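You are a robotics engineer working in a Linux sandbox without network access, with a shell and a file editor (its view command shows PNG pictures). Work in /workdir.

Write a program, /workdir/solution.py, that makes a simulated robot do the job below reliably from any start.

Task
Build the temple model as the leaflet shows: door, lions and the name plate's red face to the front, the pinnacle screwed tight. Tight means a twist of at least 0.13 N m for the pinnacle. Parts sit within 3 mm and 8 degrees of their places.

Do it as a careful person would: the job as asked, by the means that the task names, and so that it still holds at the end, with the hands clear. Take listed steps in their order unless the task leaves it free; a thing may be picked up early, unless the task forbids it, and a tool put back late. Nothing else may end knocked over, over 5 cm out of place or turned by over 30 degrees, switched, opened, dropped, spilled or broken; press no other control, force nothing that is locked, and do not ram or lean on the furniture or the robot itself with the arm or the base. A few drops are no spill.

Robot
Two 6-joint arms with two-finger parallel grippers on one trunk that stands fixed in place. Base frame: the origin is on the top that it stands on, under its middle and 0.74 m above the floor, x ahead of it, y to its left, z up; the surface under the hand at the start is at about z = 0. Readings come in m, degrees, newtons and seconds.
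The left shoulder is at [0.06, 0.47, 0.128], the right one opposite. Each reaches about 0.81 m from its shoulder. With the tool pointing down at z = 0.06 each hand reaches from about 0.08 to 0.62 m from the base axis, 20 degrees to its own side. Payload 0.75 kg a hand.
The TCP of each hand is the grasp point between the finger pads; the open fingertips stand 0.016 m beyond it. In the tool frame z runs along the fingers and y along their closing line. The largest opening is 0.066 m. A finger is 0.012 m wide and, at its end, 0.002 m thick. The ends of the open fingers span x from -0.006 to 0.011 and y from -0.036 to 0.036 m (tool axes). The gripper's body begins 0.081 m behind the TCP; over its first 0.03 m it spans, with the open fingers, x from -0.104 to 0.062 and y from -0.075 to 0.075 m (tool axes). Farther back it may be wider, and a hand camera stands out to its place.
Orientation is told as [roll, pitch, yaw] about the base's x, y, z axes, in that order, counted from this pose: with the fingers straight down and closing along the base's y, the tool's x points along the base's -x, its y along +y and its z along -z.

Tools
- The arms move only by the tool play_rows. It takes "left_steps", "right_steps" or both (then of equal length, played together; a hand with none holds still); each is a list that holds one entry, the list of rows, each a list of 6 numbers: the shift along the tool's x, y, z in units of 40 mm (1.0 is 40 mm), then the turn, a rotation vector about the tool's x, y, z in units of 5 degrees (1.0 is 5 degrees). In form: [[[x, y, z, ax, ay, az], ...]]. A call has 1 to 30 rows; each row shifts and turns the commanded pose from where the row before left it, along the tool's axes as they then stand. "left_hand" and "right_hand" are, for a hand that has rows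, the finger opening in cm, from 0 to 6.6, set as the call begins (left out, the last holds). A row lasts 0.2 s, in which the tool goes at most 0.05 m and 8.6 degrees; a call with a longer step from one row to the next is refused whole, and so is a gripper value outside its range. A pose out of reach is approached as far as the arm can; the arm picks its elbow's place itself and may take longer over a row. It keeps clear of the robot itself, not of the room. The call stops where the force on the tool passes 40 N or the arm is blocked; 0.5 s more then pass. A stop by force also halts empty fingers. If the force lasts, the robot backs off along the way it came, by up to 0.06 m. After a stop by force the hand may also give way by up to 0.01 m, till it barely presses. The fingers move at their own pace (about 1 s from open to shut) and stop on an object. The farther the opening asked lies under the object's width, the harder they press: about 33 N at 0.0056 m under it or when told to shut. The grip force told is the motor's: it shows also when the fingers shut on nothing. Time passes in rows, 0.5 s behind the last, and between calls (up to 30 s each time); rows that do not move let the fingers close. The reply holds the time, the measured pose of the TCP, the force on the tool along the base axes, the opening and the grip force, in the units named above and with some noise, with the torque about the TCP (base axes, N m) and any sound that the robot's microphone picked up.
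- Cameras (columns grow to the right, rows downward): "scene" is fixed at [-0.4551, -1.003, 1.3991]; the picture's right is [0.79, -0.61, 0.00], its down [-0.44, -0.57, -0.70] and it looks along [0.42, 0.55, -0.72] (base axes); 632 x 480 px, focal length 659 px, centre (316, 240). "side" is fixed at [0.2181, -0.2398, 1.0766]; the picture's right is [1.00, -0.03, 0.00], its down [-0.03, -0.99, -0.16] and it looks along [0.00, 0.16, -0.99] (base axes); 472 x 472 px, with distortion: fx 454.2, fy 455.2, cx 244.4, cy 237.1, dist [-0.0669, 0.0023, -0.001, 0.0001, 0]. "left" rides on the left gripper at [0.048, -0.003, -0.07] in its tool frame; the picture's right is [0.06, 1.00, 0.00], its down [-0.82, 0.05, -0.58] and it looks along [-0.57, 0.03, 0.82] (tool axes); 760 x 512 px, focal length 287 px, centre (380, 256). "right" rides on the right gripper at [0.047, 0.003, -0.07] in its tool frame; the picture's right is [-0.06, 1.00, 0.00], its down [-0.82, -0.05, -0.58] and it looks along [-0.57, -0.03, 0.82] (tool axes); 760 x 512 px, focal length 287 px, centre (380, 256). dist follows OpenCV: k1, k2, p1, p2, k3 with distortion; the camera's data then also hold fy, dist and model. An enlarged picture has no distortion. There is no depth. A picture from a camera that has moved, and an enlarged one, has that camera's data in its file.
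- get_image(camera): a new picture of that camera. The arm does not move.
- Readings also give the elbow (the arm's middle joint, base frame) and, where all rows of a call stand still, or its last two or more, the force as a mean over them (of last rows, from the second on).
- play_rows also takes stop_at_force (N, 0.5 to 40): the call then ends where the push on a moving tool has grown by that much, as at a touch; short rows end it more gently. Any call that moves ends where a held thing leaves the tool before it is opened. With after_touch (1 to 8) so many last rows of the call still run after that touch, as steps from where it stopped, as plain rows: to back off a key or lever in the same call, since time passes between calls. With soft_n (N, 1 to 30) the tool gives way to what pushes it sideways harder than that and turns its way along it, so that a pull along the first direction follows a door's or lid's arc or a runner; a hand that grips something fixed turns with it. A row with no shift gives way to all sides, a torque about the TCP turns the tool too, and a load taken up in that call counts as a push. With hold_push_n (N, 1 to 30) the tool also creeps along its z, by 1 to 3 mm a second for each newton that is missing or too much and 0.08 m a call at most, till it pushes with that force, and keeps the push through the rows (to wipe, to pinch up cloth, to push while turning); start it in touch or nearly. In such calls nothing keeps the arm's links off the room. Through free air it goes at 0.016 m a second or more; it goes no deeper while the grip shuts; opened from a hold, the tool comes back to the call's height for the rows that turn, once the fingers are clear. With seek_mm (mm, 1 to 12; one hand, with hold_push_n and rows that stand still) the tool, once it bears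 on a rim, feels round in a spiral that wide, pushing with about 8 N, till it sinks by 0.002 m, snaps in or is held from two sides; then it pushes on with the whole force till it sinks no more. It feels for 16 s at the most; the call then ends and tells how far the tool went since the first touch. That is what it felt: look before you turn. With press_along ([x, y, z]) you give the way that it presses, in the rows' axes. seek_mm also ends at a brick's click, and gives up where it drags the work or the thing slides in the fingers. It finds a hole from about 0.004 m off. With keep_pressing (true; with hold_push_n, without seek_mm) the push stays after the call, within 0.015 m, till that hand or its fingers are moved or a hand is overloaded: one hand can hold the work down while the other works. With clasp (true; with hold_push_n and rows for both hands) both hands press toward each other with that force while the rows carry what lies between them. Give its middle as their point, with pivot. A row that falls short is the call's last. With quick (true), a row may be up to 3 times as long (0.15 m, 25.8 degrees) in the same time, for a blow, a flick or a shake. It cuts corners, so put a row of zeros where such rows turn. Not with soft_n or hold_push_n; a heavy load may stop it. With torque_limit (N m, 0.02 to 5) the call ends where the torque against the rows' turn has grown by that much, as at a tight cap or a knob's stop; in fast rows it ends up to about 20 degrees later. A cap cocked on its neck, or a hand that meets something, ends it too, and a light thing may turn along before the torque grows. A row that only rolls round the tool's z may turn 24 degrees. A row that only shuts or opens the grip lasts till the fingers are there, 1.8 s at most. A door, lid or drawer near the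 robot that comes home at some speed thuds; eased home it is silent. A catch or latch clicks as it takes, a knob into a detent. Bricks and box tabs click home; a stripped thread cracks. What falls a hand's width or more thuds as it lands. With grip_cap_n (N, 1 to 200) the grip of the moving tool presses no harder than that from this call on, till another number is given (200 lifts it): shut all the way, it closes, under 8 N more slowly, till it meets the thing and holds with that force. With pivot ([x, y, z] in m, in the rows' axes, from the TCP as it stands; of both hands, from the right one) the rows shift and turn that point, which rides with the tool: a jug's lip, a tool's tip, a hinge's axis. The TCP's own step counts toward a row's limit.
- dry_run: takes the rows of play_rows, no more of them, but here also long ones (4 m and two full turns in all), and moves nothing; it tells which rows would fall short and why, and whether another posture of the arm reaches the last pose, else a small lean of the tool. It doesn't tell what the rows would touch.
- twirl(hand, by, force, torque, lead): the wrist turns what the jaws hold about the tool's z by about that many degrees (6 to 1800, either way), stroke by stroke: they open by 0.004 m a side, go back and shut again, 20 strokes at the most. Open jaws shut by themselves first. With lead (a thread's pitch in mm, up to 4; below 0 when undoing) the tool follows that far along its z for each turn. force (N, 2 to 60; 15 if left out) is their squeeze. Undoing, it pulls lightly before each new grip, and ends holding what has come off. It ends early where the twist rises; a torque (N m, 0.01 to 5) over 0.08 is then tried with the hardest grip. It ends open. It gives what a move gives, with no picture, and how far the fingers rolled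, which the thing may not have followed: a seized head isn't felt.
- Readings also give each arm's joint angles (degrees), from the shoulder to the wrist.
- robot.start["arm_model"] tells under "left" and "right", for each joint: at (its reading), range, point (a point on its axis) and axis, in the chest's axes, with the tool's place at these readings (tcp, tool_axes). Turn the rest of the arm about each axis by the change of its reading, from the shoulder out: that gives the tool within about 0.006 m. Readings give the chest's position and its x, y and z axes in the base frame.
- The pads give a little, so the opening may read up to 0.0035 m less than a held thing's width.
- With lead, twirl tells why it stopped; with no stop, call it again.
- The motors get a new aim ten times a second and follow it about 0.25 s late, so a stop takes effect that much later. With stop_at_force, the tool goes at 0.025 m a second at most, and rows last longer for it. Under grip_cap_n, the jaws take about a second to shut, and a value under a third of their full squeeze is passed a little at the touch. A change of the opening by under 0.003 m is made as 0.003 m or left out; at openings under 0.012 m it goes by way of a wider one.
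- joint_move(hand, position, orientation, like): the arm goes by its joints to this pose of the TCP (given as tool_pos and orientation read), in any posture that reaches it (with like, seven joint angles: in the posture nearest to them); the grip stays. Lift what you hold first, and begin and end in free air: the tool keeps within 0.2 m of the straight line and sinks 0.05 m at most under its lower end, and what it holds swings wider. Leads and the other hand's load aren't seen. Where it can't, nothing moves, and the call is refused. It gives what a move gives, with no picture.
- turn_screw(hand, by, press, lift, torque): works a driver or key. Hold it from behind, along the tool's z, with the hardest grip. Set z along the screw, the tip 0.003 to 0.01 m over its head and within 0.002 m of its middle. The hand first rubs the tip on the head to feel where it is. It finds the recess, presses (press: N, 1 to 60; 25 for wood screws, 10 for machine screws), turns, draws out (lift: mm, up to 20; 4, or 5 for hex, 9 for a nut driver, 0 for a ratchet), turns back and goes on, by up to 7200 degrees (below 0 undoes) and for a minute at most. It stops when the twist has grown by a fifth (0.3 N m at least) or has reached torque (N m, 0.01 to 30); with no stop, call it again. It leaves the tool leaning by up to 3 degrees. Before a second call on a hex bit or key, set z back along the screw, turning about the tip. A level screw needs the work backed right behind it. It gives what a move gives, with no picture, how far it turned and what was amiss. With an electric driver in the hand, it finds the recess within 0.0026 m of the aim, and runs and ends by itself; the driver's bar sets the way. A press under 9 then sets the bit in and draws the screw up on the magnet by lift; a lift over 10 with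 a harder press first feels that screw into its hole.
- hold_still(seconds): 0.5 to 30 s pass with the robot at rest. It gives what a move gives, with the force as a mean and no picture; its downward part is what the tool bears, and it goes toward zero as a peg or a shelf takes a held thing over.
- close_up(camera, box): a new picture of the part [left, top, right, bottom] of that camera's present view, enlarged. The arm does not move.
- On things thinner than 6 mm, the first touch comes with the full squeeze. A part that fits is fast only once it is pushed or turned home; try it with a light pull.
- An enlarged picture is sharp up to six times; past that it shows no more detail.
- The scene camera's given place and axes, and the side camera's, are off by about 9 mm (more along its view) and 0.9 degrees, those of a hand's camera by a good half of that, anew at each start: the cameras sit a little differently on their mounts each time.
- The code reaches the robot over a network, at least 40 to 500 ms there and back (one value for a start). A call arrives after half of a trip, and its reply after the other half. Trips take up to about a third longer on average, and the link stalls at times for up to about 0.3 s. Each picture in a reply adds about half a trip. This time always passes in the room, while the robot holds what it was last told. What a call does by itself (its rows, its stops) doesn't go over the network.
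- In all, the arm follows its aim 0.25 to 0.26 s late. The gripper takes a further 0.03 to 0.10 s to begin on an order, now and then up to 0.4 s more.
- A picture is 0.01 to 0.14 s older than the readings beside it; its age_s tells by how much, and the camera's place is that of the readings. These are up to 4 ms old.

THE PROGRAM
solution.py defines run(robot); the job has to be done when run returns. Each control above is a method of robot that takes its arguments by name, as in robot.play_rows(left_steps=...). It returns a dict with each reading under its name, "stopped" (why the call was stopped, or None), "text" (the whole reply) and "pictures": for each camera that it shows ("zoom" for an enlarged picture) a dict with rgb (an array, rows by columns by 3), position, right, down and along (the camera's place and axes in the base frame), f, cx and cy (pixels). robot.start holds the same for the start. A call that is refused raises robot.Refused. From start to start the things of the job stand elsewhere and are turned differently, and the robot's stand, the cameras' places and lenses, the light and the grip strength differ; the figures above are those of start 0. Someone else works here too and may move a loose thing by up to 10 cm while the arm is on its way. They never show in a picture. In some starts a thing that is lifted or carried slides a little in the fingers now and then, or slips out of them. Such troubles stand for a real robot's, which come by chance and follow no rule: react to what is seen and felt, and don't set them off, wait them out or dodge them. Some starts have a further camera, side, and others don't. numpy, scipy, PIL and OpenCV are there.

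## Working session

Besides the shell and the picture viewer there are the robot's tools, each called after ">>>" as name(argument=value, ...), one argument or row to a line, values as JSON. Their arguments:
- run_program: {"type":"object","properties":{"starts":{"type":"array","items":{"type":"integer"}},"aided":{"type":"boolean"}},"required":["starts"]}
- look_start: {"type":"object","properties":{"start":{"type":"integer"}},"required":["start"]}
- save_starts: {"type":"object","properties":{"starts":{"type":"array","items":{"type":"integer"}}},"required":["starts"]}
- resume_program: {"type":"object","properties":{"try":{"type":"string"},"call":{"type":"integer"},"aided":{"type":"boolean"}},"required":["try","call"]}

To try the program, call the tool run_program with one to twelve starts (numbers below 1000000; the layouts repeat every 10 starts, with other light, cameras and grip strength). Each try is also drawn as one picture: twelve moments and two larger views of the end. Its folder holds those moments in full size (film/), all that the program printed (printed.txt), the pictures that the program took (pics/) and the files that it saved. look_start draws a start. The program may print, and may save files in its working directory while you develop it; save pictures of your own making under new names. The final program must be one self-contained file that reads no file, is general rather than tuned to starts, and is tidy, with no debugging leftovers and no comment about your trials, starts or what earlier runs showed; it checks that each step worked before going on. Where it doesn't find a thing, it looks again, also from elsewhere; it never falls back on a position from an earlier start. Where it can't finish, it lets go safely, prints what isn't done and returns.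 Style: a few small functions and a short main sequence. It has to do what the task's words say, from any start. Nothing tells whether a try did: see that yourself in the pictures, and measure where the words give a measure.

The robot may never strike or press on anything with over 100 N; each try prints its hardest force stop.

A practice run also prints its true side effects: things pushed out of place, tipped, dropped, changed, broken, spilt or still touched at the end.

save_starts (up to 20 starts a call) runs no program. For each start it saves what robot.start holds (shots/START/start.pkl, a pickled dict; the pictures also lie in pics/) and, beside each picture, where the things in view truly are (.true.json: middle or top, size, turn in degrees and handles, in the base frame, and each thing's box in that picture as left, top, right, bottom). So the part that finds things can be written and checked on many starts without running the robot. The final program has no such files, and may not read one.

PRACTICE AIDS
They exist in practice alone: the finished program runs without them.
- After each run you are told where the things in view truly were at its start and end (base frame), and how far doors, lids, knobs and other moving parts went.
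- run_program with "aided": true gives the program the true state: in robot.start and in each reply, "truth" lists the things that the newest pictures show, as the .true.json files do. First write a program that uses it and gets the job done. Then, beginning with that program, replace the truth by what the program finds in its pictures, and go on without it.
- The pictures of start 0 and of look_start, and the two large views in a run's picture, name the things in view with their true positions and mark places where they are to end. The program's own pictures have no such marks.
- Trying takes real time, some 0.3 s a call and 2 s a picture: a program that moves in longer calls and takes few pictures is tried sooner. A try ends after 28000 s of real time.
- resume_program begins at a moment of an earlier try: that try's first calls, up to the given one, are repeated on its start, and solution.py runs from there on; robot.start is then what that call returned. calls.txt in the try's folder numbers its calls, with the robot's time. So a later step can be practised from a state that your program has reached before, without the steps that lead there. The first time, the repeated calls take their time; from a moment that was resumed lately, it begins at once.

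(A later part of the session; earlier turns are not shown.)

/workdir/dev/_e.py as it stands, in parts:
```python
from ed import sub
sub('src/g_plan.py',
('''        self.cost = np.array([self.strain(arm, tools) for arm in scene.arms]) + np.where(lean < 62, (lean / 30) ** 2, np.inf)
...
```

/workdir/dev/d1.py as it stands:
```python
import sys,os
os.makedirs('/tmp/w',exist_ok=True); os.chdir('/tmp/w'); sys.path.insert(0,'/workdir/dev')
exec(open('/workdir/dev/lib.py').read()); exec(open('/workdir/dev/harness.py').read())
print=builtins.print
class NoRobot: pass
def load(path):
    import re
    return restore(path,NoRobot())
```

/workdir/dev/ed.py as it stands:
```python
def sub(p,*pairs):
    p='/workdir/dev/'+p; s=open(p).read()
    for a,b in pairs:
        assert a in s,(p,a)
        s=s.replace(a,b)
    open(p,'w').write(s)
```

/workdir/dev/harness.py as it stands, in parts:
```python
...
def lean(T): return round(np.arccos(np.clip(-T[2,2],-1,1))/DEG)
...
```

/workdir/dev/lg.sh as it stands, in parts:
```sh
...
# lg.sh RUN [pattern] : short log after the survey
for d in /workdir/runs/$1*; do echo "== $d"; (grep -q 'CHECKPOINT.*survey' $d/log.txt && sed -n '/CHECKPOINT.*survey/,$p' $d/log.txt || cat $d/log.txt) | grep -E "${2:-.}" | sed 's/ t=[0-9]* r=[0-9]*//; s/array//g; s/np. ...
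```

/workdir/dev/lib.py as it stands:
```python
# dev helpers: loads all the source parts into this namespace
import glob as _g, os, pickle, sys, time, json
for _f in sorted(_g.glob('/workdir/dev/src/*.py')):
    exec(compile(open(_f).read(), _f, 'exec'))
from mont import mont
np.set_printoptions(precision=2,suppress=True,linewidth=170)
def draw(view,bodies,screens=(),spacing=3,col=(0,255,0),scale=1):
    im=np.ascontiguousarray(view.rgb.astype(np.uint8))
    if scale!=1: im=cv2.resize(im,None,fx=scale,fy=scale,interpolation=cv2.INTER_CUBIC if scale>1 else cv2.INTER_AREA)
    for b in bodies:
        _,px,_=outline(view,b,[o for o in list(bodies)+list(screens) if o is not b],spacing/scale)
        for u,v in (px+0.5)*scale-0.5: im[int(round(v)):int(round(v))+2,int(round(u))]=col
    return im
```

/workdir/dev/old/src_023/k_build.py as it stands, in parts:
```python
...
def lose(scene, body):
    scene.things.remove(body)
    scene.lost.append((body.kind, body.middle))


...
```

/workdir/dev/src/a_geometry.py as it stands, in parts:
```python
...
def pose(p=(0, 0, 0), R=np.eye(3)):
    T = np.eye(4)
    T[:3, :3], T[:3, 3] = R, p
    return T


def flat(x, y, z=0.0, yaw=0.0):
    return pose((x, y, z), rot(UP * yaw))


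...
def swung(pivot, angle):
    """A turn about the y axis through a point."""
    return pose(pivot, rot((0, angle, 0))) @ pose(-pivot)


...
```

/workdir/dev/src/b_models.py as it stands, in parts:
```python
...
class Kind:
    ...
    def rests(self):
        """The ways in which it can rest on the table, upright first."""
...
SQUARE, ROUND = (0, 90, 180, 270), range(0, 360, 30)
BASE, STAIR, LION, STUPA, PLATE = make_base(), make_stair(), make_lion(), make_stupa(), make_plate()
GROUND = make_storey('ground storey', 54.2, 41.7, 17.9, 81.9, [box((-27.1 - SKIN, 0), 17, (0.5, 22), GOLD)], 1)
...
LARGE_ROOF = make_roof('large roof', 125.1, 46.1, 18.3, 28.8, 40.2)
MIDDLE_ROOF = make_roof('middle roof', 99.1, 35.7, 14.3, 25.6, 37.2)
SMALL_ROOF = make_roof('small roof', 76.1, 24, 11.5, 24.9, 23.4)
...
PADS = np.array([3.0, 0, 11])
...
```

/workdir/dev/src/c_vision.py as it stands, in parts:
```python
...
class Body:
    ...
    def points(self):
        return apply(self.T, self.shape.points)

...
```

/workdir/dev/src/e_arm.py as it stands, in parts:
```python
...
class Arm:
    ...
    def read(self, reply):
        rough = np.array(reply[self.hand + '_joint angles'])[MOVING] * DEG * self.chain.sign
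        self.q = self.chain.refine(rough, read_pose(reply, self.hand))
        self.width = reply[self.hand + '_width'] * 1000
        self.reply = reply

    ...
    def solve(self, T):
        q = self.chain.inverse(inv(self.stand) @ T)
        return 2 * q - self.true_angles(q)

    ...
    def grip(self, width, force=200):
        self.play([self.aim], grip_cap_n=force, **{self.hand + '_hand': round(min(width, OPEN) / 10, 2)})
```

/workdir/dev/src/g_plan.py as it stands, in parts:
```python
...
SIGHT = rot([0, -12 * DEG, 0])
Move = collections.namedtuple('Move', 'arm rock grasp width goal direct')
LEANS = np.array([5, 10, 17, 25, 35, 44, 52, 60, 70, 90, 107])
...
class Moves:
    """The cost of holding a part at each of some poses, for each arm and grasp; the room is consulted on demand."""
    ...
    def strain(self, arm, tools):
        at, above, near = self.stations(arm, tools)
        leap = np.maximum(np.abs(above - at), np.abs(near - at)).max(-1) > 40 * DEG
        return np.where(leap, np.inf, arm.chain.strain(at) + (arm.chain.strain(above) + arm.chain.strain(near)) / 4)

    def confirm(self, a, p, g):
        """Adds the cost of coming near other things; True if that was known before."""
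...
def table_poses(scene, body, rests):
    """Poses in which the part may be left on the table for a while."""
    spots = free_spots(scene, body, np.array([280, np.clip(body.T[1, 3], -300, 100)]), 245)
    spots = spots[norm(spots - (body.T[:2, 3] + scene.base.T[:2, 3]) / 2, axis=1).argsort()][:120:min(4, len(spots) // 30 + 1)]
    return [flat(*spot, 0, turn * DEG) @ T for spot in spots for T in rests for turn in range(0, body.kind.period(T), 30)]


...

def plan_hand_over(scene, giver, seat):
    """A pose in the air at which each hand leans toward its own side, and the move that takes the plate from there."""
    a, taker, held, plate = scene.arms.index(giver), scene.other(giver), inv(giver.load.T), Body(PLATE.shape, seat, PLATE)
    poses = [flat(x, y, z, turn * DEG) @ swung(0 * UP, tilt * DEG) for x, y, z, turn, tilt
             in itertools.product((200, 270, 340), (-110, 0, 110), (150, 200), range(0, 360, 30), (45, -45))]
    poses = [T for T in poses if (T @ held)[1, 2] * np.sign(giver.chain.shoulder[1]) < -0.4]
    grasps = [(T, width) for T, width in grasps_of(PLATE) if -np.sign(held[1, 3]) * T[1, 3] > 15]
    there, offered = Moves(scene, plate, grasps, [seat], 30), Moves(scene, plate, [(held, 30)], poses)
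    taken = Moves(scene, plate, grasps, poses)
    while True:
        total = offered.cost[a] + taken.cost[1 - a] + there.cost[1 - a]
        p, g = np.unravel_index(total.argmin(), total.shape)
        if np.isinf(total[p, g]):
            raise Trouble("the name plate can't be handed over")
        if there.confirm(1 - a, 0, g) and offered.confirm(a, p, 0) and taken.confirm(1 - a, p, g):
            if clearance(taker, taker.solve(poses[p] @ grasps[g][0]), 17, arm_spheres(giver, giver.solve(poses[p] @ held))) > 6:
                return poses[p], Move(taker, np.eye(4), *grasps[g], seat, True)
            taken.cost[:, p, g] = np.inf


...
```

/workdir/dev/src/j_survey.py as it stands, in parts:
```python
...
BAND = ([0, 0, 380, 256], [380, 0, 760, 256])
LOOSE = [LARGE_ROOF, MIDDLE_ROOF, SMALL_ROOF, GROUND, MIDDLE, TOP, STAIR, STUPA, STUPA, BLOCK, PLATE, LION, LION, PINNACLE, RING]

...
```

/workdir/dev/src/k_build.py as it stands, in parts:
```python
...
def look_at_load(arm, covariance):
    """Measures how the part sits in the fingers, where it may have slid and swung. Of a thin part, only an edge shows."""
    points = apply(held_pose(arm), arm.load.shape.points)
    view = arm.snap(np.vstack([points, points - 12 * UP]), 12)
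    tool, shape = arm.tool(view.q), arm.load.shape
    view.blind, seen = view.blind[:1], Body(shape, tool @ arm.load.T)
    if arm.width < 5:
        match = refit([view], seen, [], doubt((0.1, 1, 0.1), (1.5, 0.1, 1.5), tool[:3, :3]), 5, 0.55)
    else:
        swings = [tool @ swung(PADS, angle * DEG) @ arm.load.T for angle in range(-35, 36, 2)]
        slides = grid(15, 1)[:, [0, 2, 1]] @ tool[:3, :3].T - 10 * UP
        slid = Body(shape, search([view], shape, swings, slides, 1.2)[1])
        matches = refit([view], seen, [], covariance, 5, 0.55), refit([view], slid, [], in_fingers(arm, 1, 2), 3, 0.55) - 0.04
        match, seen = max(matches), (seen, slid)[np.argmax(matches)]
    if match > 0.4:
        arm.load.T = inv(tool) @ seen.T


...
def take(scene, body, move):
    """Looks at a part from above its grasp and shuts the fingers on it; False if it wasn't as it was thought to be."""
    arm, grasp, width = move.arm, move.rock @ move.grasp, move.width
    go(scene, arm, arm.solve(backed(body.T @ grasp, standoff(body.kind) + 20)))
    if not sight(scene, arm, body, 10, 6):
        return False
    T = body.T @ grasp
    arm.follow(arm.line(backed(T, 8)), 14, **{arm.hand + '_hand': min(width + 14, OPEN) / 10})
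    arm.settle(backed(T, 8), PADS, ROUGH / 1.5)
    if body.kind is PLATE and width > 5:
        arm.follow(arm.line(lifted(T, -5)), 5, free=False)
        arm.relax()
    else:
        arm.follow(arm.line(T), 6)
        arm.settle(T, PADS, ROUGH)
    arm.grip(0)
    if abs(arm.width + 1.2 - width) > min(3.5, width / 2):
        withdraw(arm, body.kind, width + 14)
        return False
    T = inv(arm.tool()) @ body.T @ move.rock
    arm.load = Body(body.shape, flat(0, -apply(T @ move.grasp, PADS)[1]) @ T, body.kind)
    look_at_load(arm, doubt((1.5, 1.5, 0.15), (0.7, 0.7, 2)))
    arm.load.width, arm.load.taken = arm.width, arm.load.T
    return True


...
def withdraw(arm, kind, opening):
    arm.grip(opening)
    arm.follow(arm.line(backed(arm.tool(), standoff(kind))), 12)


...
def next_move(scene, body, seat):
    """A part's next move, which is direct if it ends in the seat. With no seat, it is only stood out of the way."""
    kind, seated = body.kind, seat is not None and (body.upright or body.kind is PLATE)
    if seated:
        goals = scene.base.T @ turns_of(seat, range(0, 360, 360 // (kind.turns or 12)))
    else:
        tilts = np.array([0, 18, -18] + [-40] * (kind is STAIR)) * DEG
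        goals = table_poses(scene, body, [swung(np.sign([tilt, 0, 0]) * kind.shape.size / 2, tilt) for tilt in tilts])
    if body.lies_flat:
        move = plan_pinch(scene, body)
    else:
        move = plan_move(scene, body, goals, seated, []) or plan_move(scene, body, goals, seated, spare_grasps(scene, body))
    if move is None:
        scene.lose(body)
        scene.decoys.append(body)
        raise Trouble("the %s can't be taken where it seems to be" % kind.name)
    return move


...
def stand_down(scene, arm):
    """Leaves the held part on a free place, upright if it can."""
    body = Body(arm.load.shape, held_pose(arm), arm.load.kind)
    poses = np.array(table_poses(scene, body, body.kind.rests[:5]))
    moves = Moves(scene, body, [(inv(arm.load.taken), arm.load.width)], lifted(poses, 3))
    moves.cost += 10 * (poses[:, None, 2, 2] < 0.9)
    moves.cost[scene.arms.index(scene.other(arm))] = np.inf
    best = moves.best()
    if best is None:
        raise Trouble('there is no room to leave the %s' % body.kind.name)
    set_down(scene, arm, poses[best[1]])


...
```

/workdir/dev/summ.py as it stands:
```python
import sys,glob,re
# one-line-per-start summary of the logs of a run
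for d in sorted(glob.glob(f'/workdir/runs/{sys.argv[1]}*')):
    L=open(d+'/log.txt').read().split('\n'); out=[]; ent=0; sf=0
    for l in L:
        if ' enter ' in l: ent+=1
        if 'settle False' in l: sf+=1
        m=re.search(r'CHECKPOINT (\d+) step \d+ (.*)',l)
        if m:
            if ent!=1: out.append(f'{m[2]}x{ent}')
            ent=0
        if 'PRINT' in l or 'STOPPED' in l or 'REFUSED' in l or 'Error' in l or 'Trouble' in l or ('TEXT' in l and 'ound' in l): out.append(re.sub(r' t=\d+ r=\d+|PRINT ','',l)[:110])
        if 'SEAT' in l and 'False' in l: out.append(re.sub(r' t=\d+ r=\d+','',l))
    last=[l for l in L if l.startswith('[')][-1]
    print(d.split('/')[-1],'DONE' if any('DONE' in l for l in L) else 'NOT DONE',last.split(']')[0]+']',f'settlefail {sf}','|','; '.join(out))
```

```bash
cd /workdir/dev; python summ.py 036 | cut -c1-420; sed -n '/step 10 /,$p' ../runs/036_start167/log.txt | grep -vE " fit | is_at|hunt|SEAT|measure" | sed 's/ t=[0-9]* r=[0-9]*//; s/array//g; s/np.float64//g; s/  */ /g' | cut -c1-200 | head -44; cat src/b_models.py
```

```text
036_start160 DONE [794 t=1567 r=1525] settlefail 3 | stupax2; [279] SEAT name plate False [('name ', [0.178, -0.05, 0.028], -90.0, 7)]; name platex2
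036_start161 DONE [776 t=1271 r=1318] settlefail 1 | 
036_start162 DONE [795 t=1384 r=1394] settlefail 5 | 
036_start163 DONE [776 t=1297 r=1307] settlefail 4 | 
036_start164 DONE [800 t=1450 r=1443] settlefail 0 | stupax2
036_start165 DONE [860 t=1418 r=1514] settlefail 2 | [160] the lion has slid in the fingers; [435] STOPPED play_rows stopped in row 6 (right hand): the held thing left the tool; the commanded pose is now; [436] the middle roof slipped out of the fingers; top storeyx3
036_start166 DONE [725 t=1227 r=1288] settlefail 2 | 
036_start167 NOT DONE [1518 t=3205 r=2644] settlefail 4 | [446] STOPPED play_rows stopped in row 22 (right hand): the held thing left the tool; the commanded pose is no; [447] the small roof slipped out of the fingers; [570] the small roof can't be taken where it seems to be; [749] the small roof is nowhere to be seen; [784] the small roof can't be taken where it seems to be; [963] the small roof is nowhere to be see
036_start168 DONE [767 t=1328 r=1371] settlefail 3 | 
036_start169 DONE [914 t=1457 r=1487] settlefail 10 | [142] SEAT stair False [('stair', [0.297, -0.05, 0.039], -90.0, 8)]; stairx2; middle storeyx2
036_start175 DONE [858 t=1441 r=1494] settlefail 2 | [124] the stair is not where it was; [228] STOPPED play_rows stopped in row 5 (left hand): the held thing left the tool; the commanded pose is now ; [229] the lion slipped out of the fingers
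036_start177 DONE [796 t=1385 r=1401] settlefail 3 | [381] STOPPED play_rows stopped in row 10 (right hand): the held thing left the tool; the commanded pose is no; [382] the middle roof slipped out of the fingers
[431] CHECKPOINT 431 step 10 top storey
[431] PLAN small roof [ 406. -435. -0.] right lean 10 (10, ([368., -52., 193.])) rock 0 [ 0. 0. 23.] True
[433] go left 2 [299. 540. 262.]
[435] go right 4 [367. -57. 272.]
[438] go right 2 [ 393. -443. 83.]
[442] grip 0 -> 22.700000000000003 33.1
[443] LOAD small roof [ 1.03 0.97 -1.01 0.3 -0.1 0.02]
[446] TEXT heard: thud
[447] PRINT the small roof slipped out of the fingers
[448] grip 33 -> 32.800000000000004 0.1
[449] grip 33 -> 33.0 0.1
[451] go right 2 [285. -31. 199.]
[454] go right 2 [ 440. -255. 271.]
[458] go right 2 [ 281. -280. 247.]
[463] go right 3 [ 255. -120. 266.]
[467] go right 2 [ 220. -202. 227.]
[472] go right 3 [ 300. -540. 260.]
[474] go left 5 [305. 155. 245.]
[478] go left 2 [278. 130. 325.]
[483] go left 3 [206. 153. 241.]
[487] go left 2 [139. 179. 279.]
[491] go left 2 [359. 215. 312.]
[495] go left 2 [499. 193. 256.]
[499] go left 2 [328. 267. 270.]
[503] go left 2 [368. 177. 238.]
[507] go left 2 [300. 540. 261.]
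[509] go right 4 [ 304. -301. 274.]
[513] go right 2 [ 457. -228. 298.]
[517] go right 2 [ 396. -260. 278.]
[521] go right 2 [ 297. -338. 281.]
[525] go right 2 [237. -95. 303.]
[530] go right 3 [ 234. -202. 310.]
[534] go right 2 [267. -70. 260.]
[538] go right 2 [ 300. -540. 261.]
[540] go left 4 [491. 199. 123.]
[543] go left 2 [471. 100. 131.]
[544] INSPECT 128 small roof True m=0.81 [496.4 101.4 14.9] -104 165 truth [('small', [0.493, 0.103, 0.015], 166.0, 165)]
[544] LOOKED_FOR small roof [366. -51. 238.] found [493. 102. 27.] -104 165 truth [('small', [0.493, 0.103, 0.015], 166.0, 165)]
[546] go left 2 [345. -15. 280.]
[549] go left 2 [239. 16. 139.]
[552] go left 2 [ 231. -107. 110.]
[555] go left 2 [226. -14. 134.]
[558] go left 2 [219. -71. 117.]
[561] go left 2 [201. -43. 100.]


# ---------------------------------------------------------------- the kit (x points to the temple's back)

GOLD, RED, PALE, DARK, WOOD, COPPER = range(6)
SKIN = 0.06
PLATE_TOP, TERRACE_TOP, TOWER_X, POCKET_DEPTH, SLOT_DEPTH, THREAD = 17.2, 53.0, 36.7, 6.0, 8.2, 4.4
BEARINGS = Rotation.from_euler('yz', np.c_[np.arccos(np.linspace(-0.995, 0.995, 200)), 2 * np.pi * spread(200)]).apply(UP)


class Kind:
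    """A sort of part.

    It looks the same in so many turns (0: round). Each grip is a place for the pads, the angles of their closing line,
    and the part's width there; spare grips only serve to get it out of a corner. A part goes in by so much from the
    first touch; the next one comes to rest on its top."""

    def __init__(self, name, solids, turns=1, grips=(), goes_in=0.0, top=None, spare=()):
        self.name, self.shape, self.turns = name, Shape(solids), turns
        self.grips, self.spare, self.goes_in, self.top = grips, [*grips, *spare], goes_in, top

    def period(self, T):
        """After how many degrees about the upright the part looks the same again, posed like this."""
        return 360 // (self.turns or 360) if abs(T[2, 2]) > 0.99 else 360

    def like_rest(self, T):
        """Of the poses in which the part looks as it does in this one, that which is most like one of its rests."""
        twins = [T @ flat(0, 0, 0, turn * DEG) for turn in range(0, 360, 360 // (self.turns or 72))]
        return max(twins, key=lambda twin: (np.array(self.rests)[:, 2, :3] @ twin[2, :3]).max())

    def hull(self):
        return Solid(self.shape.points)

    def tips(self):
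        """A few of its outermost points."""
        return np.unique(self.hull.points[(BEARINGS[::8] @ self.hull.points.T).argmax(1)], axis=0)

    def rests(self):
        """The ways in which it can rest on the table, upright first."""
        faces, hull, rests = self.shape.faces, self.hull, [np.eye(4)]
        middle = np.average(faces[:, :3], 0, faces[:, 6])
        heights = -hull.planes[:, :3] @ middle - hull.planes[:, 3]
        for normal, height in sorted(zip(hull.planes[:, :3], heights), key=lambda face: face[1]):
            alike = [flat(0, 0, 0, 2 * np.pi * k / (self.turns or 36))[:3, :3] @ normal for k in range(self.turns or 36)]
            fresh = all((alike @ -T[2, :3]).max() < np.cos(12 * DEG) for T in rests)
            if fresh and height < 1.4 * middle[2] and hull.depth((middle + normal * height)[None])[0] > -0.03:
                normal = normal if self.turns else np.array([norm(normal[:2]), 0, normal[2]])
                R = Rotation.align_vectors([-UP], [normal])[0].as_matrix()
                rests.append(pose(UP * height - R @ middle, R))
        return rests


def mark(x, y, z, colour=None):
    """The mouth of a hole, or a painted patch, on a level face."""
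    return box(x, y, (z - 1, z + SKIN), colour)


def make_base():
    solids = [box(233, 216, (0, PLATE_TOP), DARK), box((25.7, 47.7), 22, (TERRACE_TOP, 64.2), WOOD, 0.8)]
    for half, low, high in ((67.45, PLATE_TOP, 29.1), (54.8, 29.1, 41)):
        solids += [box((TOWER_X - half, -5.7), y, (low, high), RED) for y in ((-half, -13.75), (13.75, half))]
        solids.append(box((-5.7, TOWER_X + half), 2 * half, (low, high), RED))
    solids.append(box((-5.7, 79.1), 84.7, (41, TERRACE_TOP), RED))
    solids += [mark((-76.2, -52.8), (y - 11.7, y + 11.7), PLATE_TOP) for y in (-83, -39, 39, 83)]
    solids += [mark((-102.65, -98.35), 81.6, PLATE_TOP), mark((-54.7, -30.75), 27.5, PLATE_TOP)]
    return Kind('base', solids)


def make_stair():
    side = [(-23.5, 0), (23.5, 0), (23.5, 49.3), (14.3, 49.3), (-23.5, 17.2)]
    solids = [Solid([(x, s * y, z) for x, z in side for y in (9.7, 13)], PALE, 0.5) for s in (-1, 1)]
    tops = np.r_[0, 11.3 + 6.2 * np.arange(6)]
    solids += [box((-23.5 + 7.85 * k, 23.5), 19.4, tops[k:k + 2], PALE) for k in range(6)]
    grips = [((10, 0, 39), (0, 180), 26), ((13, 0, 15), (0, 180), 26), ((0, 0, 10), (90, 270), 47)]
    spare = [((x, 0, z), (0, 180), 26) for x, z in ((-13, 10), (0, 10), (0, 24))]
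    return Kind('stair', solids, 1, grips, 41 - PLATE_TOP + POCKET_DEPTH, spare=spare)


def make_lion():
    solids = [box(22, 22, (0, 16.7), GOLD, 0.7), ball((3.9, 0, 22.7), (6.8, 7.8, 5.4), GOLD),
              ball((-1.3, 0, 31), (6.3, 6.8, 10), GOLD), ball((-0.7, 0, 41.8), (6.3, 8.7, 8.6), COPPER),
              ball((-6.1, 0, 42.9), (3.8, 5.5, 4.7), GOLD), ball((9, 0, 32.4), (1.8, 2, 7.5), COPPER)]
    solids += [lathe([(2.1, 16.7), (2.1, 30.5)], GOLD, 8, (-6.1, y)) for y in (-4.6, 4.6)]
    spare = [((0, 0, 5), SQUARE, 22), ((-1.5, 0, 42), ROUND, 16.5)]
    return Kind('lion', solids, 1, [((0, 0, 13.5), SQUARE, 22)], POCKET_DEPTH, spare=spare)


def make_stupa():
    solids = [box(22, 22, (0, 16), PALE, 0.7), lathe([(8.4, 16), (10.5, 22.4), (9.5, 25.6), (7.9, 28.9)], PALE, 24),
              lathe([(3, 28.9), (5.1, 34.8), (2.8, 37.7)], GOLD, 16), lathe([(3.8, 38.8), (2.4, 43), (0.5, 49.5)], GOLD, 16)]
    spare = [((0, 0, 5), SQUARE, 22), ((0, 0, 23), ROUND, 21), ((0, 0, 35), ROUND, 10.2)]
    return Kind('stupa', solids, 4, [((0, 0, 13.5), SQUARE, 22)], POCKET_DEPTH, spare=spare)


def make_plate():
    solids = [box(2.8, 80, (0, 30), GOLD, 0.3), box((-1.4 - SKIN, 0), 75.2, (12, 27.8), RED)]
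    return Kind('name plate', solids, 1, [((0, y, 21), (90, 270), 2.8) for y in (0, -20, 20, -30, 30)], SLOT_DEPTH)


def make_storey(name, width, height, tenon, tenon_top, extra=(), turns=4):
    solids = [box(width, width, (0, height), RED, 0.5), box(tenon, tenon, (height, tenon_top), WOOD, 0.8), *extra]
    spare = [((0, 0, height / 2), SQUARE, width), ((0, 0, tenon_top - 7), SQUARE, tenon)]
    return Kind(name, solids, turns, [((0, 0, height + 8), SQUARE, tenon)], 11.3, height, spare)


def make_roof(name, width, collar, hole, height, goes_in):
    slope = [(sx * a / 2, sy * a / 2, z) for a, z in ((width, 3.2), (collar, height - 9.6)) for sx in (-1, 1) for sy in (-1, 1)]
    solids = [box(width, width, (0, 3.2), RED), Solid(slope, GOLD), box(collar, collar, (height - 9.6, height), DARK),
              mark(hole, hole, height, DARK)]
    return Kind(name, solids, 4, [((0, 0, height - 2.5), SQUARE, collar)], goes_in, height)


SQUARE, ROUND = (0, 90, 180, 270), range(0, 360, 30)
BASE, STAIR, LION, STUPA, PLATE = make_base(), make_stair(), make_lion(), make_stupa(), make_plate()
GROUND = make_storey('ground storey', 54.2, 41.7, 17.9, 81.9, [box((-27.1 - SKIN, 0), 17, (0.5, 22), GOLD)], 1)
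MIDDLE = make_storey('middle storey', 42.2, 21.8, 13.8, 59)
TOP = make_storey('top storey', 32.1, 21.8, 10.8, 45.2, [lathe([(2.95, 45.2), (2.95, 62.7), (1.8, 63.9)], PALE, 24)])
LARGE_ROOF = make_roof('large roof', 125.1, 46.1, 18.3, 28.8, 40.2)
MIDDLE_ROOF = make_roof('middle roof', 99.1, 35.7, 14.3, 25.6, 37.2)
SMALL_ROOF = make_roof('small roof', 76.1, 24, 11.5, 24.9, 23.4)
RING = Kind('lotus ring', [lathe([(12.55, 0), (12.55, 6.8), (3.8, 8)], COPPER), lathe([(3.65, 7), (3.65, 8 + SKIN)], None, 24)],
            0, [((0, 0, 6.5), ROUND, 25)], 17.2, 8 + THREAD)
PINNACLE = Kind('pinnacle', [lathe([(11.5, 0), (11.5, 12.3), (3.7, 18)], GOLD), lathe([(3.7, 18), (8.4, 22.2), (3.9, 27.2)], GOLD),
                             lathe([(3.9, 27.2), (5.4, 31), (0.9, 40)], GOLD)],
                0, [((0, 0, 7), ROUND, 23)], 9.5 - THREAD, 40, [((0, 0, 22), ROUND, 16.8)])
BLOCK = Kind('slotted block', [box(x, 60, (0, 14), WOOD, 0.8) for x in ((-18, -2), (2, 18))], 2)
LEAFLET = Kind('leaflet', [Solid([(x, y, z) for x, z in ((-96.5, 0), (96.5, 0), (52, 265)) for y in (-210, 210)], PALE)])
TOWER = [GROUND, LARGE_ROOF, MIDDLE, MIDDLE_ROOF, TOP, SMALL_ROOF, RING, PINNACLE]
SUNK = PLATE_TOP - POCKET_DEPTH
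FRONT_ROW = [(STAIR, flat(-30.2, 0, SUNK)), (LION, flat(-64.5, 39, SUNK)), (LION, flat(-64.5, -39, SUNK)),
             (STUPA, flat(-64.5, 83, SUNK)), (STUPA, flat(-64.5, -83, SUNK)), (PLATE, flat(-100.5, 0, PLATE_TOP - SLOT_DEPTH))]
STEPS = FRONT_ROW + [(kind, flat(TOWER_X, 0, TERRACE_TOP + sum(below.top for below in TOWER[:k]))) for k, kind in enumerate(TOWER)]

# Where the front differs from the other sides: points on it, their colour, and the turns that leave the shape alike.
FRONTS = {GROUND: ([(-27.5, y, z) for y in (-4, 4) for z in (4, 7, 10, 29, 32)], GOLD, [flat(0, 0, 0, a * DEG) for a in SQUARE]),
          PLATE: ([(-1.8, y, z) for y in (-28, -10, 10, 28) for z in (14.5, 25)], RED,
                  [pose(UP * (15 - 15 * z), np.diag([x, x * z, z])) for z in (1, -1) for x in (1, -1)])}


# ---------------------------------------------------------------- the gripper (in the tool's frame)

PADS = np.array([3.0, 0, 11])
GRIPPER_BODY = Shape([box((-25, 25), 150, (-112, -80)), box((-60, 45), 90, (-235, -95)), box((-104, -55), 46, (-140, -93)),
                      box((25, 70), 36, (-105, -62))])


def finger_solids(width, sections):
    """Both fingers, from sections of (z, x from, x to, inner y, outer y)."""
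    return [Solid([(x, side * (width / 2 + y), z) for z, x0, x1, y0, y1 in pair for x in (x0, x1) for y in (y0, y1)])
            for side in (-1, 1) for pair in zip(sections, sections[1:])]


@functools.lru_cache(None)
def fingers(width):
    return Shape(finger_solids(width, [(16, -3, 9.5, 0, 2), (-14, -13.5, 14, 3, 20), (-41, -28, 28, 4, 28), (-80, -28, 25, 4, 36)]))


def fingertips(width):
    shape = Shape(finger_solids(width, [(16, -1.4, 8.6, 0, 1.6), (-14, -12.6, 13.1, 3.25, 19.5)]))
    shape.edges = shape.edges[shape.edges[:, 2] > -6]
    return shape
```

View /workdir/runs/036_start167/film.png

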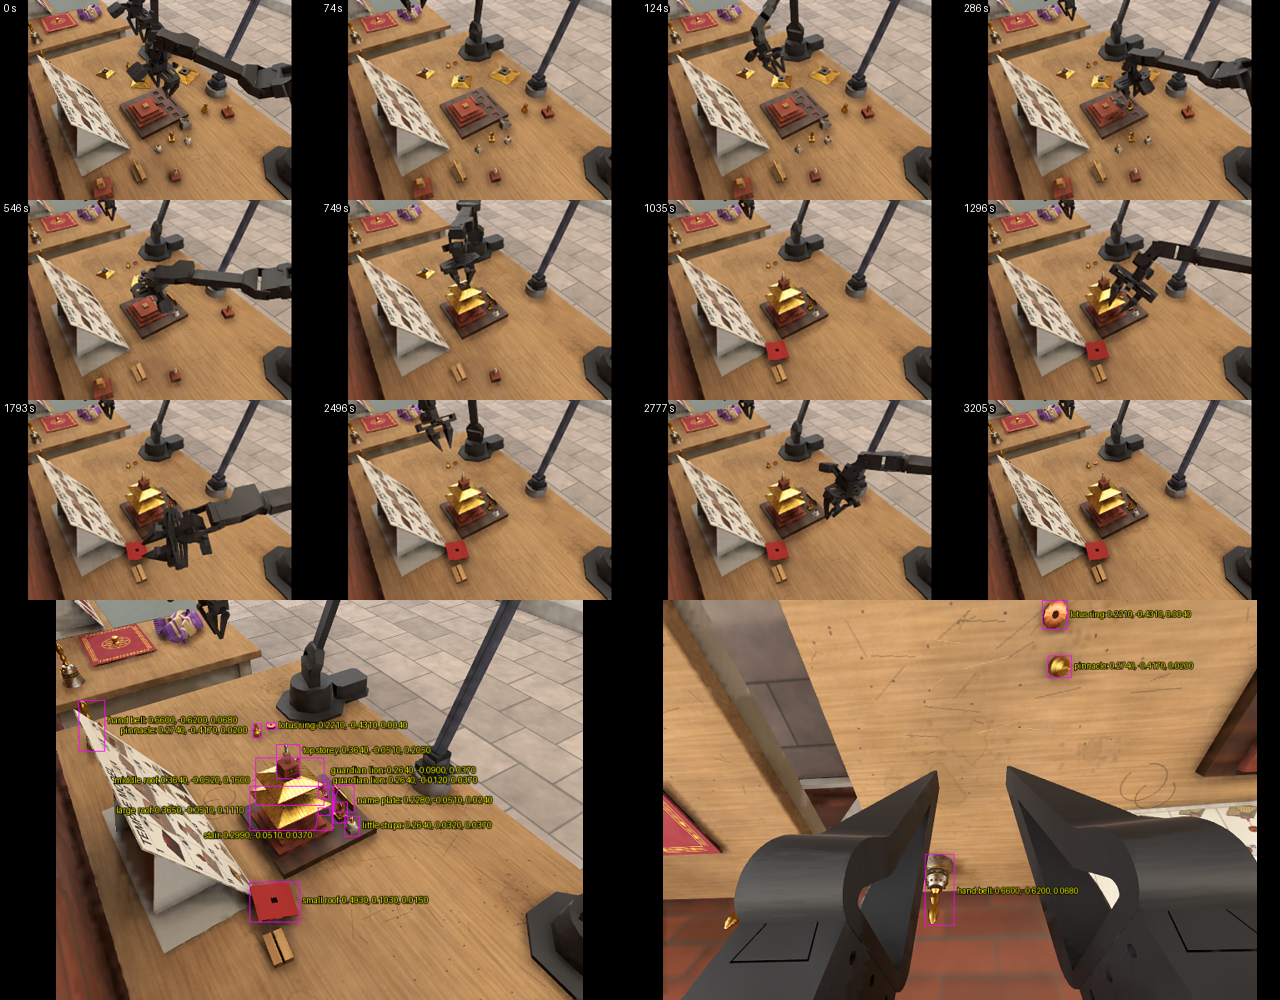

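```bash
cd /workdir/dev; sed -n '28,110p' src/a_geometry.py; cat src/d_kin.py | sed -n '/def strain/,/^$/p'; cat drop_test.py; grep CHECKPOINT ../runs/036_start167/log.txt | head -16 | tail -5
```

```text
def pose(p=(0, 0, 0), R=np.eye(3)):
    T = np.eye(4)
    T[:3, :3], T[:3, 3] = R, p
    return T


def flat(x, y, z=0.0, yaw=0.0):
    return pose((x, y, z), rot(UP * yaw))


def apply(T, points):
    return np.asarray(points, float) @ T[:3, :3].T + T[:3, 3]


def nudged(T, twist):
    """T shifted and turned about its own origin, along the room's axes."""
    return pose(T[:3, 3] + twist[:3], rot(twist[3:]) @ T[:3, :3])


def gap(A, B):
    """The twist that takes B to A."""
    return np.r_[A[:3, 3] - B[:3, 3], rotvec(A[:3, :3] @ B[:3, :3].T)]


def lifted(T, height):
    return pose(UP * height) @ T


def swung(pivot, angle):
    """A turn about the y axis through a point."""
    return pose(pivot, rot((0, angle, 0))) @ pose(-pivot)


def yaw_of(T):
    return np.arctan2(T[1, 0] - T[0, 1], T[0, 0] + T[1, 1])


def unit(v):
    return v / (norm(v, axis=-1, keepdims=True) + 1e-12)


def spread(n):
    """n numbers in [0, 1), of which those under any bound are evenly spaced."""
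    return (np.arange(n) * 0.6180339887) % 1


# ---------------------------------------------------------------- shapes made of convex solids

class Solid:
    """The convex hull of some points, with a colour and a radius on its edges."""

    def __init__(self, points, colour=None, radius=0.0):
        self.hull = ConvexHull(np.asarray(points, float))
        self.colour, self.radius = colour, radius
        self.points = self.hull.points[self.hull.vertices]
        self.planes = np.unique(self.hull.equations.round(5), axis=0)
        self.middle = self.points.mean(0)
        self.reach = norm(self.points - self.middle, axis=1).max()

    def depth(self, points):
        """How far points lie inside (below 0: outside)."""
        return -(points @ self.planes[:, :3].T + self.planes[:, 3]).max(1)

    def entry(self, eye, rays):
        """How far along each unit ray from the eye the solid begins; infinite where the ray misses it."""
        near = (rays @ (self.middle - eye)) ** 2 > ((self.middle - eye) ** 2).sum() - self.reach ** 2
        slope = rays[near] @ self.planes[:, :3].T + 1e-12
        cut = -(self.planes[:, :3] @ eye + self.planes[:, 3] + 0.02) / slope
        enter, found = np.where(slope < 0, cut, 0).max(1, initial=0), np.full(len(rays), np.inf)
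        found[near] = np.where(enter < np.where(slope > 0, cut, np.inf).min(1, initial=np.inf), enter, np.inf)
        return found

    def edge_samples(self):
        """Rows of: point, direction, the two face normals, length, radius."""
        hull, rows = self.hull, []
        for face, corner in itertools.product(range(len(hull.simplices)), range(3)):
            other = hull.neighbors[face, corner]
            n1, n2 = hull.equations[face, :3], hull.equations[other, :3]
            a, b = hull.points[np.delete(hull.simplices[face], corner)]
            length = norm(b - a)
            if other > face and n1 @ n2 < 0.9999 and length > 0.3:
                n = int(length / 0.6) + 1
    def strain(self, q):
        """How awkward a posture is: 0 is easy, infinite is too near a limit or a singular pose."""
        elbow, roll, pitch = (q[..., 2] - self.bend) / DEG, np.abs(q[..., 3]) / DEG, q[..., 4] / DEG
        slack = np.minimum(q - self.limits[:, 0], self.limits[:, 1] - q).min(-1) / DEG
        cost = np.maximum(0, 34 - elbow) / 10 + np.maximum(0, 30 - pitch) / 15 + np.maximum(0, 15 - slack) / 10
        return np.where((elbow > 13) & (elbow < 140) & (pitch > 14) & (roll < 100) & (slack > 5), cost, np.inf)

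import sys
sys.path.insert(0,'/workdir/dev')
exec(open('/workdir/dev/lib.py').read()); exec(open('/workdir/dev/harness.py').read())
CHANCE={'name plate':0.5,'stair':0.5,'lion':0.4,'stupa':0.35}; DEFAULT=0.35
RNG=np.random.default_rng(int(os.getcwd().encode().hex()[-8:],16)+int(time.time()*1000)%100000)
DROP={'arm':False,'at':None}
_pick=pick_up; SEEN=set()
def pick_up(scene,body,move):
    step=len(steps_left(scene)); DROP['at']=None
    r=_pick(scene,body,move)
    if r and step not in SEEN and RNG.random()<CHANCE.get(body.kind.name,DEFAULT): DROP['at']=NOW[0]+RNG.uniform(0.3,6)
    if r: SEEN.add(step)
    return r
_let=let_go
def let_go(arm):
    DROP['at']=None; return _let(arm)
_play1=Arm.play
def _drop(a,aims,**k):
    if a.load and DROP['at'] is not None and not k:
        n=max(0,int((DROP['at']-NOW[0])/0.2))
        if n<len(aims):
            DROP['at']=None
            if n: _play1(a,aims[:n])
            kind=a.load.kind; low=apply(held_pose(a),kind.shape.points)[:,2].min()
            tilt=RNG.normal(size=3)*(6,14,0)*DEG*(low>25 and kind.shape.size[0]<60)
            if tilt.any(): _play1(a,[a.command(a.solve(a.tool()@pose(PADS,rot(tilt))@pose(-PADS)),0)]*2)
            log('FORCED',kind.name,held_pose(a)[:3,3].round(),'low',round(low),'tilt',(tilt/DEG).round())
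            load,a.load=a.load,None
            _play1(a,(list(aims[n:n+3])+[aims[-1]]*3)[:3],**{a.hand+'_hand':min(6.6,a.width/10+0.6)})
            _play1(a,[a.aim]*4); a.grip(0); a.load=load
            return _play1(a,[a.aim])
    return _play1(a,aims,**k)
Arm.play=_drop
run=dev_run
[431 t=801 r=755] CHECKPOINT 431 step 10 top storey
[570 t=1098 r=984] CHECKPOINT 570 recovered
[784 t=1592 r=1361] CHECKPOINT 784 recovered
[1000 t=2075 r=1740] CHECKPOINT 1000 recovered
[1092 t=2268 r=1897] CHECKPOINT 1092 recovered
```

```bash
cd /workdir/dev; export OMP_NUM_THREADS=1 OPENBLAS_NUM_THREADS=1; cat > t8.py <<'E'
exec(open('/workdir/dev/d1.py').read())
S=load('/workdir/runs/036_start167/ck_570.pkl')
arm=S.arms[1]; print(arm.chain.limits/DEG)
for lean_ in (40,45,50,55,60):
  print('lean',lean_,' (direction of the tool from the radial: 0,15,..180)')
  for r in range(200,701,70):
    row=''
    for az in range(0,181,15):
        c=''
        for roll in (90,-90):
            R=rot(UP*az*DEG)@DOWN@rot([0,lean_*DEG,0]); 
            if R[:,2]@rot(UP*az*DEG)[:,0]<0: R=rot(UP*az*DEG)@DOWN@rot([0,-lean_*DEG,0])
            T=pose(arm.chain.shoulder*(1,1,0)+(r,0,45),R@rot(UP*roll*DEG))
            c+='+' if np.isfinite(arm.chain.strain(arm.solve(T))) else '.'
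        row+=c+' '
    print('  ',r,row)
E
python t8.py
```

```text
[[-175.  175.]
 [-104.   70.]
 [   2.  178.]
 [-175.  175.]
 [-105.  126.]
 [-175.  175.]]
lean 40  (direction of the tool from the radial: 0,15,..180)
   200 .. .. .. .. .. ++ ++ ++ ++ ++ ++ ++ ++ 
   270 .. .. .. ++ ++ ++ ++ ++ ++ ++ ++ ++ ++ 
   340 .. ++ ++ ++ ++ ++ ++ ++ ++ ++ ++ ++ ++ 
   410 .. +. ++ ++ ++ ++ ++ ++ ++ ++ ++ ++ ++ 
   480 .. ++ +. +. ++ ++ ++ ++ ++ ++ .. .. .. 
   550 ++ ++ ++ +. +. ++ ++ .. .. .. .. .. .. 
   620 ++ ++ ++ ++ +. .. .. .. .. .. .. .. .. 
   690 ++ ++ ++ .. .. .. .. .. .. .. .. .. .. 
lean 45  (direction of the tool from the radial: 0,15,..180)
   200 .. .. .. .. .. ++ ++ ++ ++ ++ ++ ++ ++ 
   270 .. .. .. ++ ++ ++ ++ ++ ++ ++ ++ ++ ++ 
   340 .. .. ++ ++ ++ ++ ++ ++ ++ ++ ++ ++ ++ 
   410 .. .. ++ ++ ++ ++ ++ ++ ++ ++ ++ ++ ++ 
   480 .. ++ ++ ++ ++ ++ ++ ++ ++ ++ .. .. .. 
   550 .. ++ +. +. ++ ++ ++ .. .. .. .. .. .. 
   620 ++ ++ ++ +. +. .. .. .. .. .. .. .. .. 
   690 ++ ++ ++ .. .. .. .. .. .. .. .. .. .. 
lean 50  (direction of the tool from the radial: 0,15,..180)
   200 .. .. .. .. .. ++ ++ ++ ++ ++ ++ ++ ++ 
   270 .. .. .. .. ++ ++ ++ ++ ++ ++ ++ ++ ++ 
   340 .. .. ++ ++ ++ ++ ++ ++ ++ ++ ++ ++ ++ 
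   410 .. .. ++ ++ ++ ++ ++ ++ ++ ++ ++ .. .. 
   480 .. .. ++ ++ ++ ++ ++ ++ ++ .. .. .. .. 
   550 .. ++ ++ ++ ++ ++ ++ .. .. .. .. .. .. 
   620 .. ++ +. +. +. .. .. .. .. .. .. .. .. 
   690 ++ ++ ++ ++ .. .. .. .. .. .. .. .. .. 
lean 55  (direction of the tool from the radial: 0,15,..180)
   200 .. .. .. .. .. ++ ++ ++ ++ ++ ++ ++ ++ 
   270 .. .. .. .. ++ ++ ++ ++ ++ ++ ++ ++ ++ 
   340 .. .. .. ++ ++ ++ ++ ++ ++ ++ ++ ++ ++ 
   410 .. .. .. ++ ++ ++ ++ ++ ++ ++ .. .. .. 
   480 .. .. .. ++ ++ ++ ++ ++ ++ .. .. .. .. 
   550 .. .. ++ ++ ++ ++ ++ .. .. .. .. .. .. 
   620 .. ++ ++ ++ ++ .. .. .. .. .. .. .. .. 
   690 .. ++ ++ +. .. .. .. .. .. .. .. .. .. 
lean 60  (direction of the tool from the radial: 0,15,..180)
   200 .. .. .. .. .. ++ ++ ++ ++ ++ ++ ++ ++ 
   270 .. .. .. .. ++ ++ ++ ++ ++ ++ ++ ++ ++ 
   340 .. .. .. ++ ++ ++ ++ ++ ++ ++ ++ ++ ++ 
   410 .. .. .. ++ ++ ++ ++ ++ ++ ++ .. .. .. 
   480 .. .. .. ++ ++ ++ ++ ++ ++ .. .. .. .. 
   550 .. .. .. ++ ++ ++ ++ .. .. .. .. .. .. 
   620 .. .. ++ ++ ++ .. .. .. .. .. .. .. .. 
   690 .. +. +. +. .. .. .. .. .. .. .. .. .. 
```

```bash
cd /workdir/dev; export OMP_NUM_THREADS=1 OPENBLAS_NUM_THREADS=1; python - <<'E'
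from ed import sub
sub('src/b_models.py',('''TOWER = [GROUND,''','''ROOFS = [LARGE_ROOF, MIDDLE_ROOF, SMALL_ROOF]
TOWER = [GROUND,'''))
sub('src/j_survey.py',('LOOSE = [LARGE_ROOF, MIDDLE_ROOF, SMALL_ROOF, GROUND','LOOSE = [*ROOFS, GROUND'))
sub('src/g_plan.py',("Move = collections.namedtuple('Move', 'arm rock grasp width goal direct')","Move = collections.namedtuple('Move', 'arm rock grasp width goal direct play', defaults=[14])"),
('''def plan_hand_over(''','''def aslant(kind, tilts):
    """The part tilted by so many degrees on its front or back edge."""
    return [swung(np.sign([tilt, 0, 0]) * kind.shape.size / 2, tilt * DEG) for tilt in tilts]


def plan_flip(scene, body):
    """A move that pinches the eave of an upturned roof, which tips as the fingers shut, and stands it on its far edge, right way up."""
    kind, thickness = body.kind, 9
    tips = pose((14 - kind.shape.size[0] / 2, 0, thickness / 2), rot((0, -12 * DEG, 0)) @ [[0, 0, 1], [1, 0, 0], [0, 1, 0]])
    pinches = [tips @ pose(R=rot((0, skew * DEG, 0)) @ rot(UP * roll * DEG)) @ pose(-PADS - 4 * UP)
               for skew in (0, 20, -20) for roll in (0, 180)]
    pivot, angles = np.array([kind.grips[0][2] / 2, 0, kind.top]), (0, 8, 16, 24, 32) if body.T[2, 2] < -0.9 else (0,)
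    ways = [(flat(0, 0, 0, side * DEG) @ swung(pivot, -angle * DEG), pinch) for side in SQUARE for angle in angles for pinch in pinches]
    here = Moves(scene, body, [(rock @ pinch, OPEN - 12) for rock, pinch in ways], [body.T])
    there = Moves(scene, body, [(pinch, thickness) for pinch in pinches], table_poses(scene, body, aslant(kind, [44])))
    while True:
        total = here.cost[:, 0] + np.tile(there.cost.min(1), len(ways) // len(pinches))
        a, g = np.unravel_index(total.argmin(), total.shape)
        if np.isinf(total[a, g]):
            return None
        spot = there.cost[a, :, g % len(pinches)].argmin()
        if here.confirm(a, 0, g) and there.confirm(a, spot, g % len(pinches)):
            return Move(scene.arms[a], *ways[g], thickness, there.poses[spot], False, OPEN)


def plan_hand_over('''))
sub('src/k_build.py',('''        tilts = np.array([0, 18, -18] + [-40] * (kind is STAIR)) * DEG
        goals = table_poses(scene, body, [swung(np.sign([tilt, 0, 0]) * kind.shape.size / 2, tilt) for tilt in tilts])
''','''        goals = table_poses(scene, body, aslant(kind, [0, 18, -18] + [-40] * (kind is STAIR)))
'''),('''    if move is None:
        scene.lose(body)''','''    if move is None and kind in ROOFS and not body.upright:
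        move = plan_flip(scene, body)
    if move is None:
        scene.lose(body)'''),
('''    arm, grasp, width = move.arm, move.rock @ move.grasp, move.width
''','''    arm, grasp, width = move.arm, move.rock @ move.grasp, move.width
    opening = min(width + move.play, OPEN)
    if opening > arm.width + 20:
        arm.grip(opening)
'''),("**{arm.hand + '_hand': min(width + 14, OPEN) / 10})","**{arm.hand + '_hand': opening / 10})"),
("withdraw(arm, body.kind, width + 14)","withdraw(arm, body.kind, opening)"),
('''Of a thin part, only an edge shows."""
''','''Of a thin part, only an edge shows."""
    if arm.load.kind in ROOFS and arm.width < 15:
        return
'''),
("poses = np.array(table_poses(scene, body, body.kind.rests[:5]))","poses = np.array(table_poses(scene, body, body.kind.rests[:5] + aslant(body.kind, [44] * (body.kind in ROOFS))))"))
E
cat > t9.py <<'E'
exec(open('/workdir/dev/d1.py').read())
S=load('/workdir/runs/036_start167/ck_570.pkl')
b=next(b for b in S.things if b.kind is SMALL_ROOF)
for k in ROOFS: print(k.name,[round(np.arccos(T[2,2])/DEG) for T in k.rests])
def tell(b):
    t=time.time(); m=plan_flip(S,b)
    if m is None: return 'None %d'%(time.time()-t)
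    return (m.arm.hand[0],lean(b.T@m.rock@m.grasp),lean(m.goal@m.grasp),m.goal[:2,3].round().tolist(),'rock',round(np.arccos(m.rock[2,2])/DEG),round(time.time()-t))
print(tell(b)); S.things.remove(b)
rng=np.random.default_rng(1)
for k in ROOFS[::2]:
  for xy in [(493,102),(380,130),(280,130),(150,0),(150,-150),(280,-230),(400,-230),(490,-230),(300,-400),(130,-300)]:
    out=[]
    for rest in k.rests[1:3]:
        b=S.add(k,flat(*xy,0,rng.uniform(0,7))@rest); out.append(tell(b)); S.things.remove(b)
    print(k.name,xy,out)
E
python t9.py
```

```text
large roof [0]
middle roof [0]
small roof [0]
('l', 44, 60, [416.0, 150.0], 'rock', 32, 0)
large roof (493, 102) []
large roof (380, 130) []
large roof (280, 130) []
large roof (150, 0) []
large roof (150, -150) []
large roof (280, -230) []
large roof (400, -230) []
large roof (490, -230) []
large roof (300, -400) []
large roof (130, -300) []
small roof (493, 102) []
small roof (380, 130) []
small roof (280, 130) []
small roof (150, 0) []
small roof (150, -150) []
small roof (280, -230) []
small roof (400, -230) []
small roof (490, -230) []
small roof (300, -400) []
small roof (130, -300) []
```

```bash
cd /workdir/dev; export OMP_NUM_THREADS=1 OPENBLAS_NUM_THREADS=1; python - <<'E'
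from ed import sub
sub('t9.py',('for rest in k.rests[1:3]:','for rest in [pose(UP*k.top,rot((0,np.pi,0)))]*3+[(lambda R:pose(-UP*(k.shape.points@R[2]).min(),R))(rot((0,(145)*DEG,0)))]:'))
E
python t9.py | sed 's/, .rock.,/ r/g; s/\.0//g'
```

```text
large roof [0]
middle roof [0]
small roof [0]
('l', 44, 60, [416, 150] r 32, 0)
large roof (493, 102) [('l', 46, 58, [413, 185] r 32, 0), ('l', 46, 58, [413, 185] r 32, 0), ('l', 46, 58, [413, 185] r 32, 0), 'None 0']
large roof (380, 130) [('l', 46, 58, [383, 185] r 32, 0), ('l', 46, 58, [383, 185] r 32, 0), ('l', 46, 58, [383, 185] r 32, 0), ('l', 43, 58, [383, 185] r 0, 0)]
large roof (280, 130) [('l', 46, 58, [323, 185] r 32, 0), ('l', 46, 58, [323, 185] r 32, 0), ('l', 46, 58, [323, 185] r 32, 0), ('l', 43, 58, [323, 185] r 0, 0)]
large roof (150, 0) [('l', 46, 58, [86, -170] r 32, 0), ('l', 46, 58, [86, -170] r 32, 0), ('r', 46, 58, [113, -155] r 32, 0), 'None 0']
large roof (150, -150) [('r', 46, 58, [113, -155] r 32, 0), ('r', 46, 58, [113, -155] r 32, 0), ('r', 46, 58, [110, -146] r 32, 0), ('r', 43, 58, [113, -155] r 0, 0)]
large roof (280, -230) [('r', 46, 58, [305, -277] r 32, 0), ('r', 46, 58, [305, -277] r 32, 0), ('r', 46, 58, [305, -277] r 32, 0), ('r', 47, 60, [314, -280] r 0, 0)]
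large roof (400, -230) [('r', 46, 58, [374, -280] r 32, 0), ('r', 46, 58, [374, -280] r 32, 0), ('r', 46, 58, [374, -280] r 32, 0), 'None 0']
large roof (490, -230) [('r', 46, 58, [413, -295] r 32, 0), ('r', 49, 60, [404, -280] r 32, 0), ('r', 49, 60, [404, -280] r 32, 0), 'None 0']
large roof (300, -400) [('r', 46, 58, [305, -257] r 32, 0), ('r', 46, 58, [305, -257] r 32, 0), ('r', 46, 58, [323, -275] r 32, 0), ('r', 43, 58, [305, -257] r 0, 0)]
large roof (130, -300) [('r', 46, 58, [236, -260] r 32, 0), ('r', 46, 58, [236, -260] r 32, 0), ('r', 46, 58, [236, -260] r 32, 0), ('r', 43, 58, [236, -260] r 0, 0)]
small roof (493, 102) [('l', 46, 58, [436, 155] r 32, 0), ('l', 46, 58, [436, 155] r 32, 0), ('l', 46, 58, [436, 155] r 32, 0), ('l', 43, 58, [436, 155] r 0, 0)]
small roof (380, 130) [('l', 46, 58, [376, 155] r 32, 0), ('l', 46, 58, [376, 155] r 32, 0), ('l', 46, 58, [376, 155] r 32, 0), 'None 0']
small roof (280, 130) [('l', 46, 58, [316, 155] r 32, 0), ('l', 46, 58, [316, 155] r 32, 0), ('l', 46, 58, [316, 155] r 32, 0), 'None 0']
small roof (150, 0) [('l', 46, 58, [120, -44] r 32, 0), ('l', 46, 58, [120, -44] r 32, 0), ('l', 46, 58, [120, -44] r 32, 0), ('l', 47, 60, [120, 46] r 0, 0)]
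small roof (150, -150) [('r', 46, 58, [134, -90] r 32, 0), ('r', 46, 58, [134, -90] r 32, 0), ('r', 46, 58, [120, -86] r 32, 0), ('r', 43, 58, [120, -86] r 0, 0)]
small roof (280, -230) [('r', 46, 58, [316, -265] r 32, 0), ('r', 46, 58, [316, -265] r 32, 0), ('r', 46, 58, [316, -265] r 32, 0), ('r', 43, 58, [316, -265] r 0, 0)]
small roof (400, -230) [('r', 46, 58, [376, -265] r 32, 0), ('r', 46, 58, [376, -265] r 32, 0), ('r', 46, 58, [376, -265] r 32, 0), ('r', 43, 58, [376, -265] r 0, 0)]
small roof (490, -230) [('r', 46, 58, [425, -254] r 32, 0), ('r', 49, 60, [425, -254] r 32, 0), ('r', 46, 58, [425, -254] r 32, 0), ('r', 43, 58, [425, -254] r 0, 0)]
small roof (300, -400) [('r', 46, 58, [316, -245] r 32, 0), ('r', 46, 58, [316, -245] r 32, 0), ('r', 46, 58, [316, -245] r 32, 0), ('r', 43, 58, [316, -245] r 0, 0)]
small roof (130, -300) [('r', 46, 58, [256, -245] r 32, 0), ('r', 46, 58, [256, -245] r 32, 0), ('r', 46, 58, [256, -245] r 32, 0), ('r', 43, 58, [256, -245] r 0, 0)]
```

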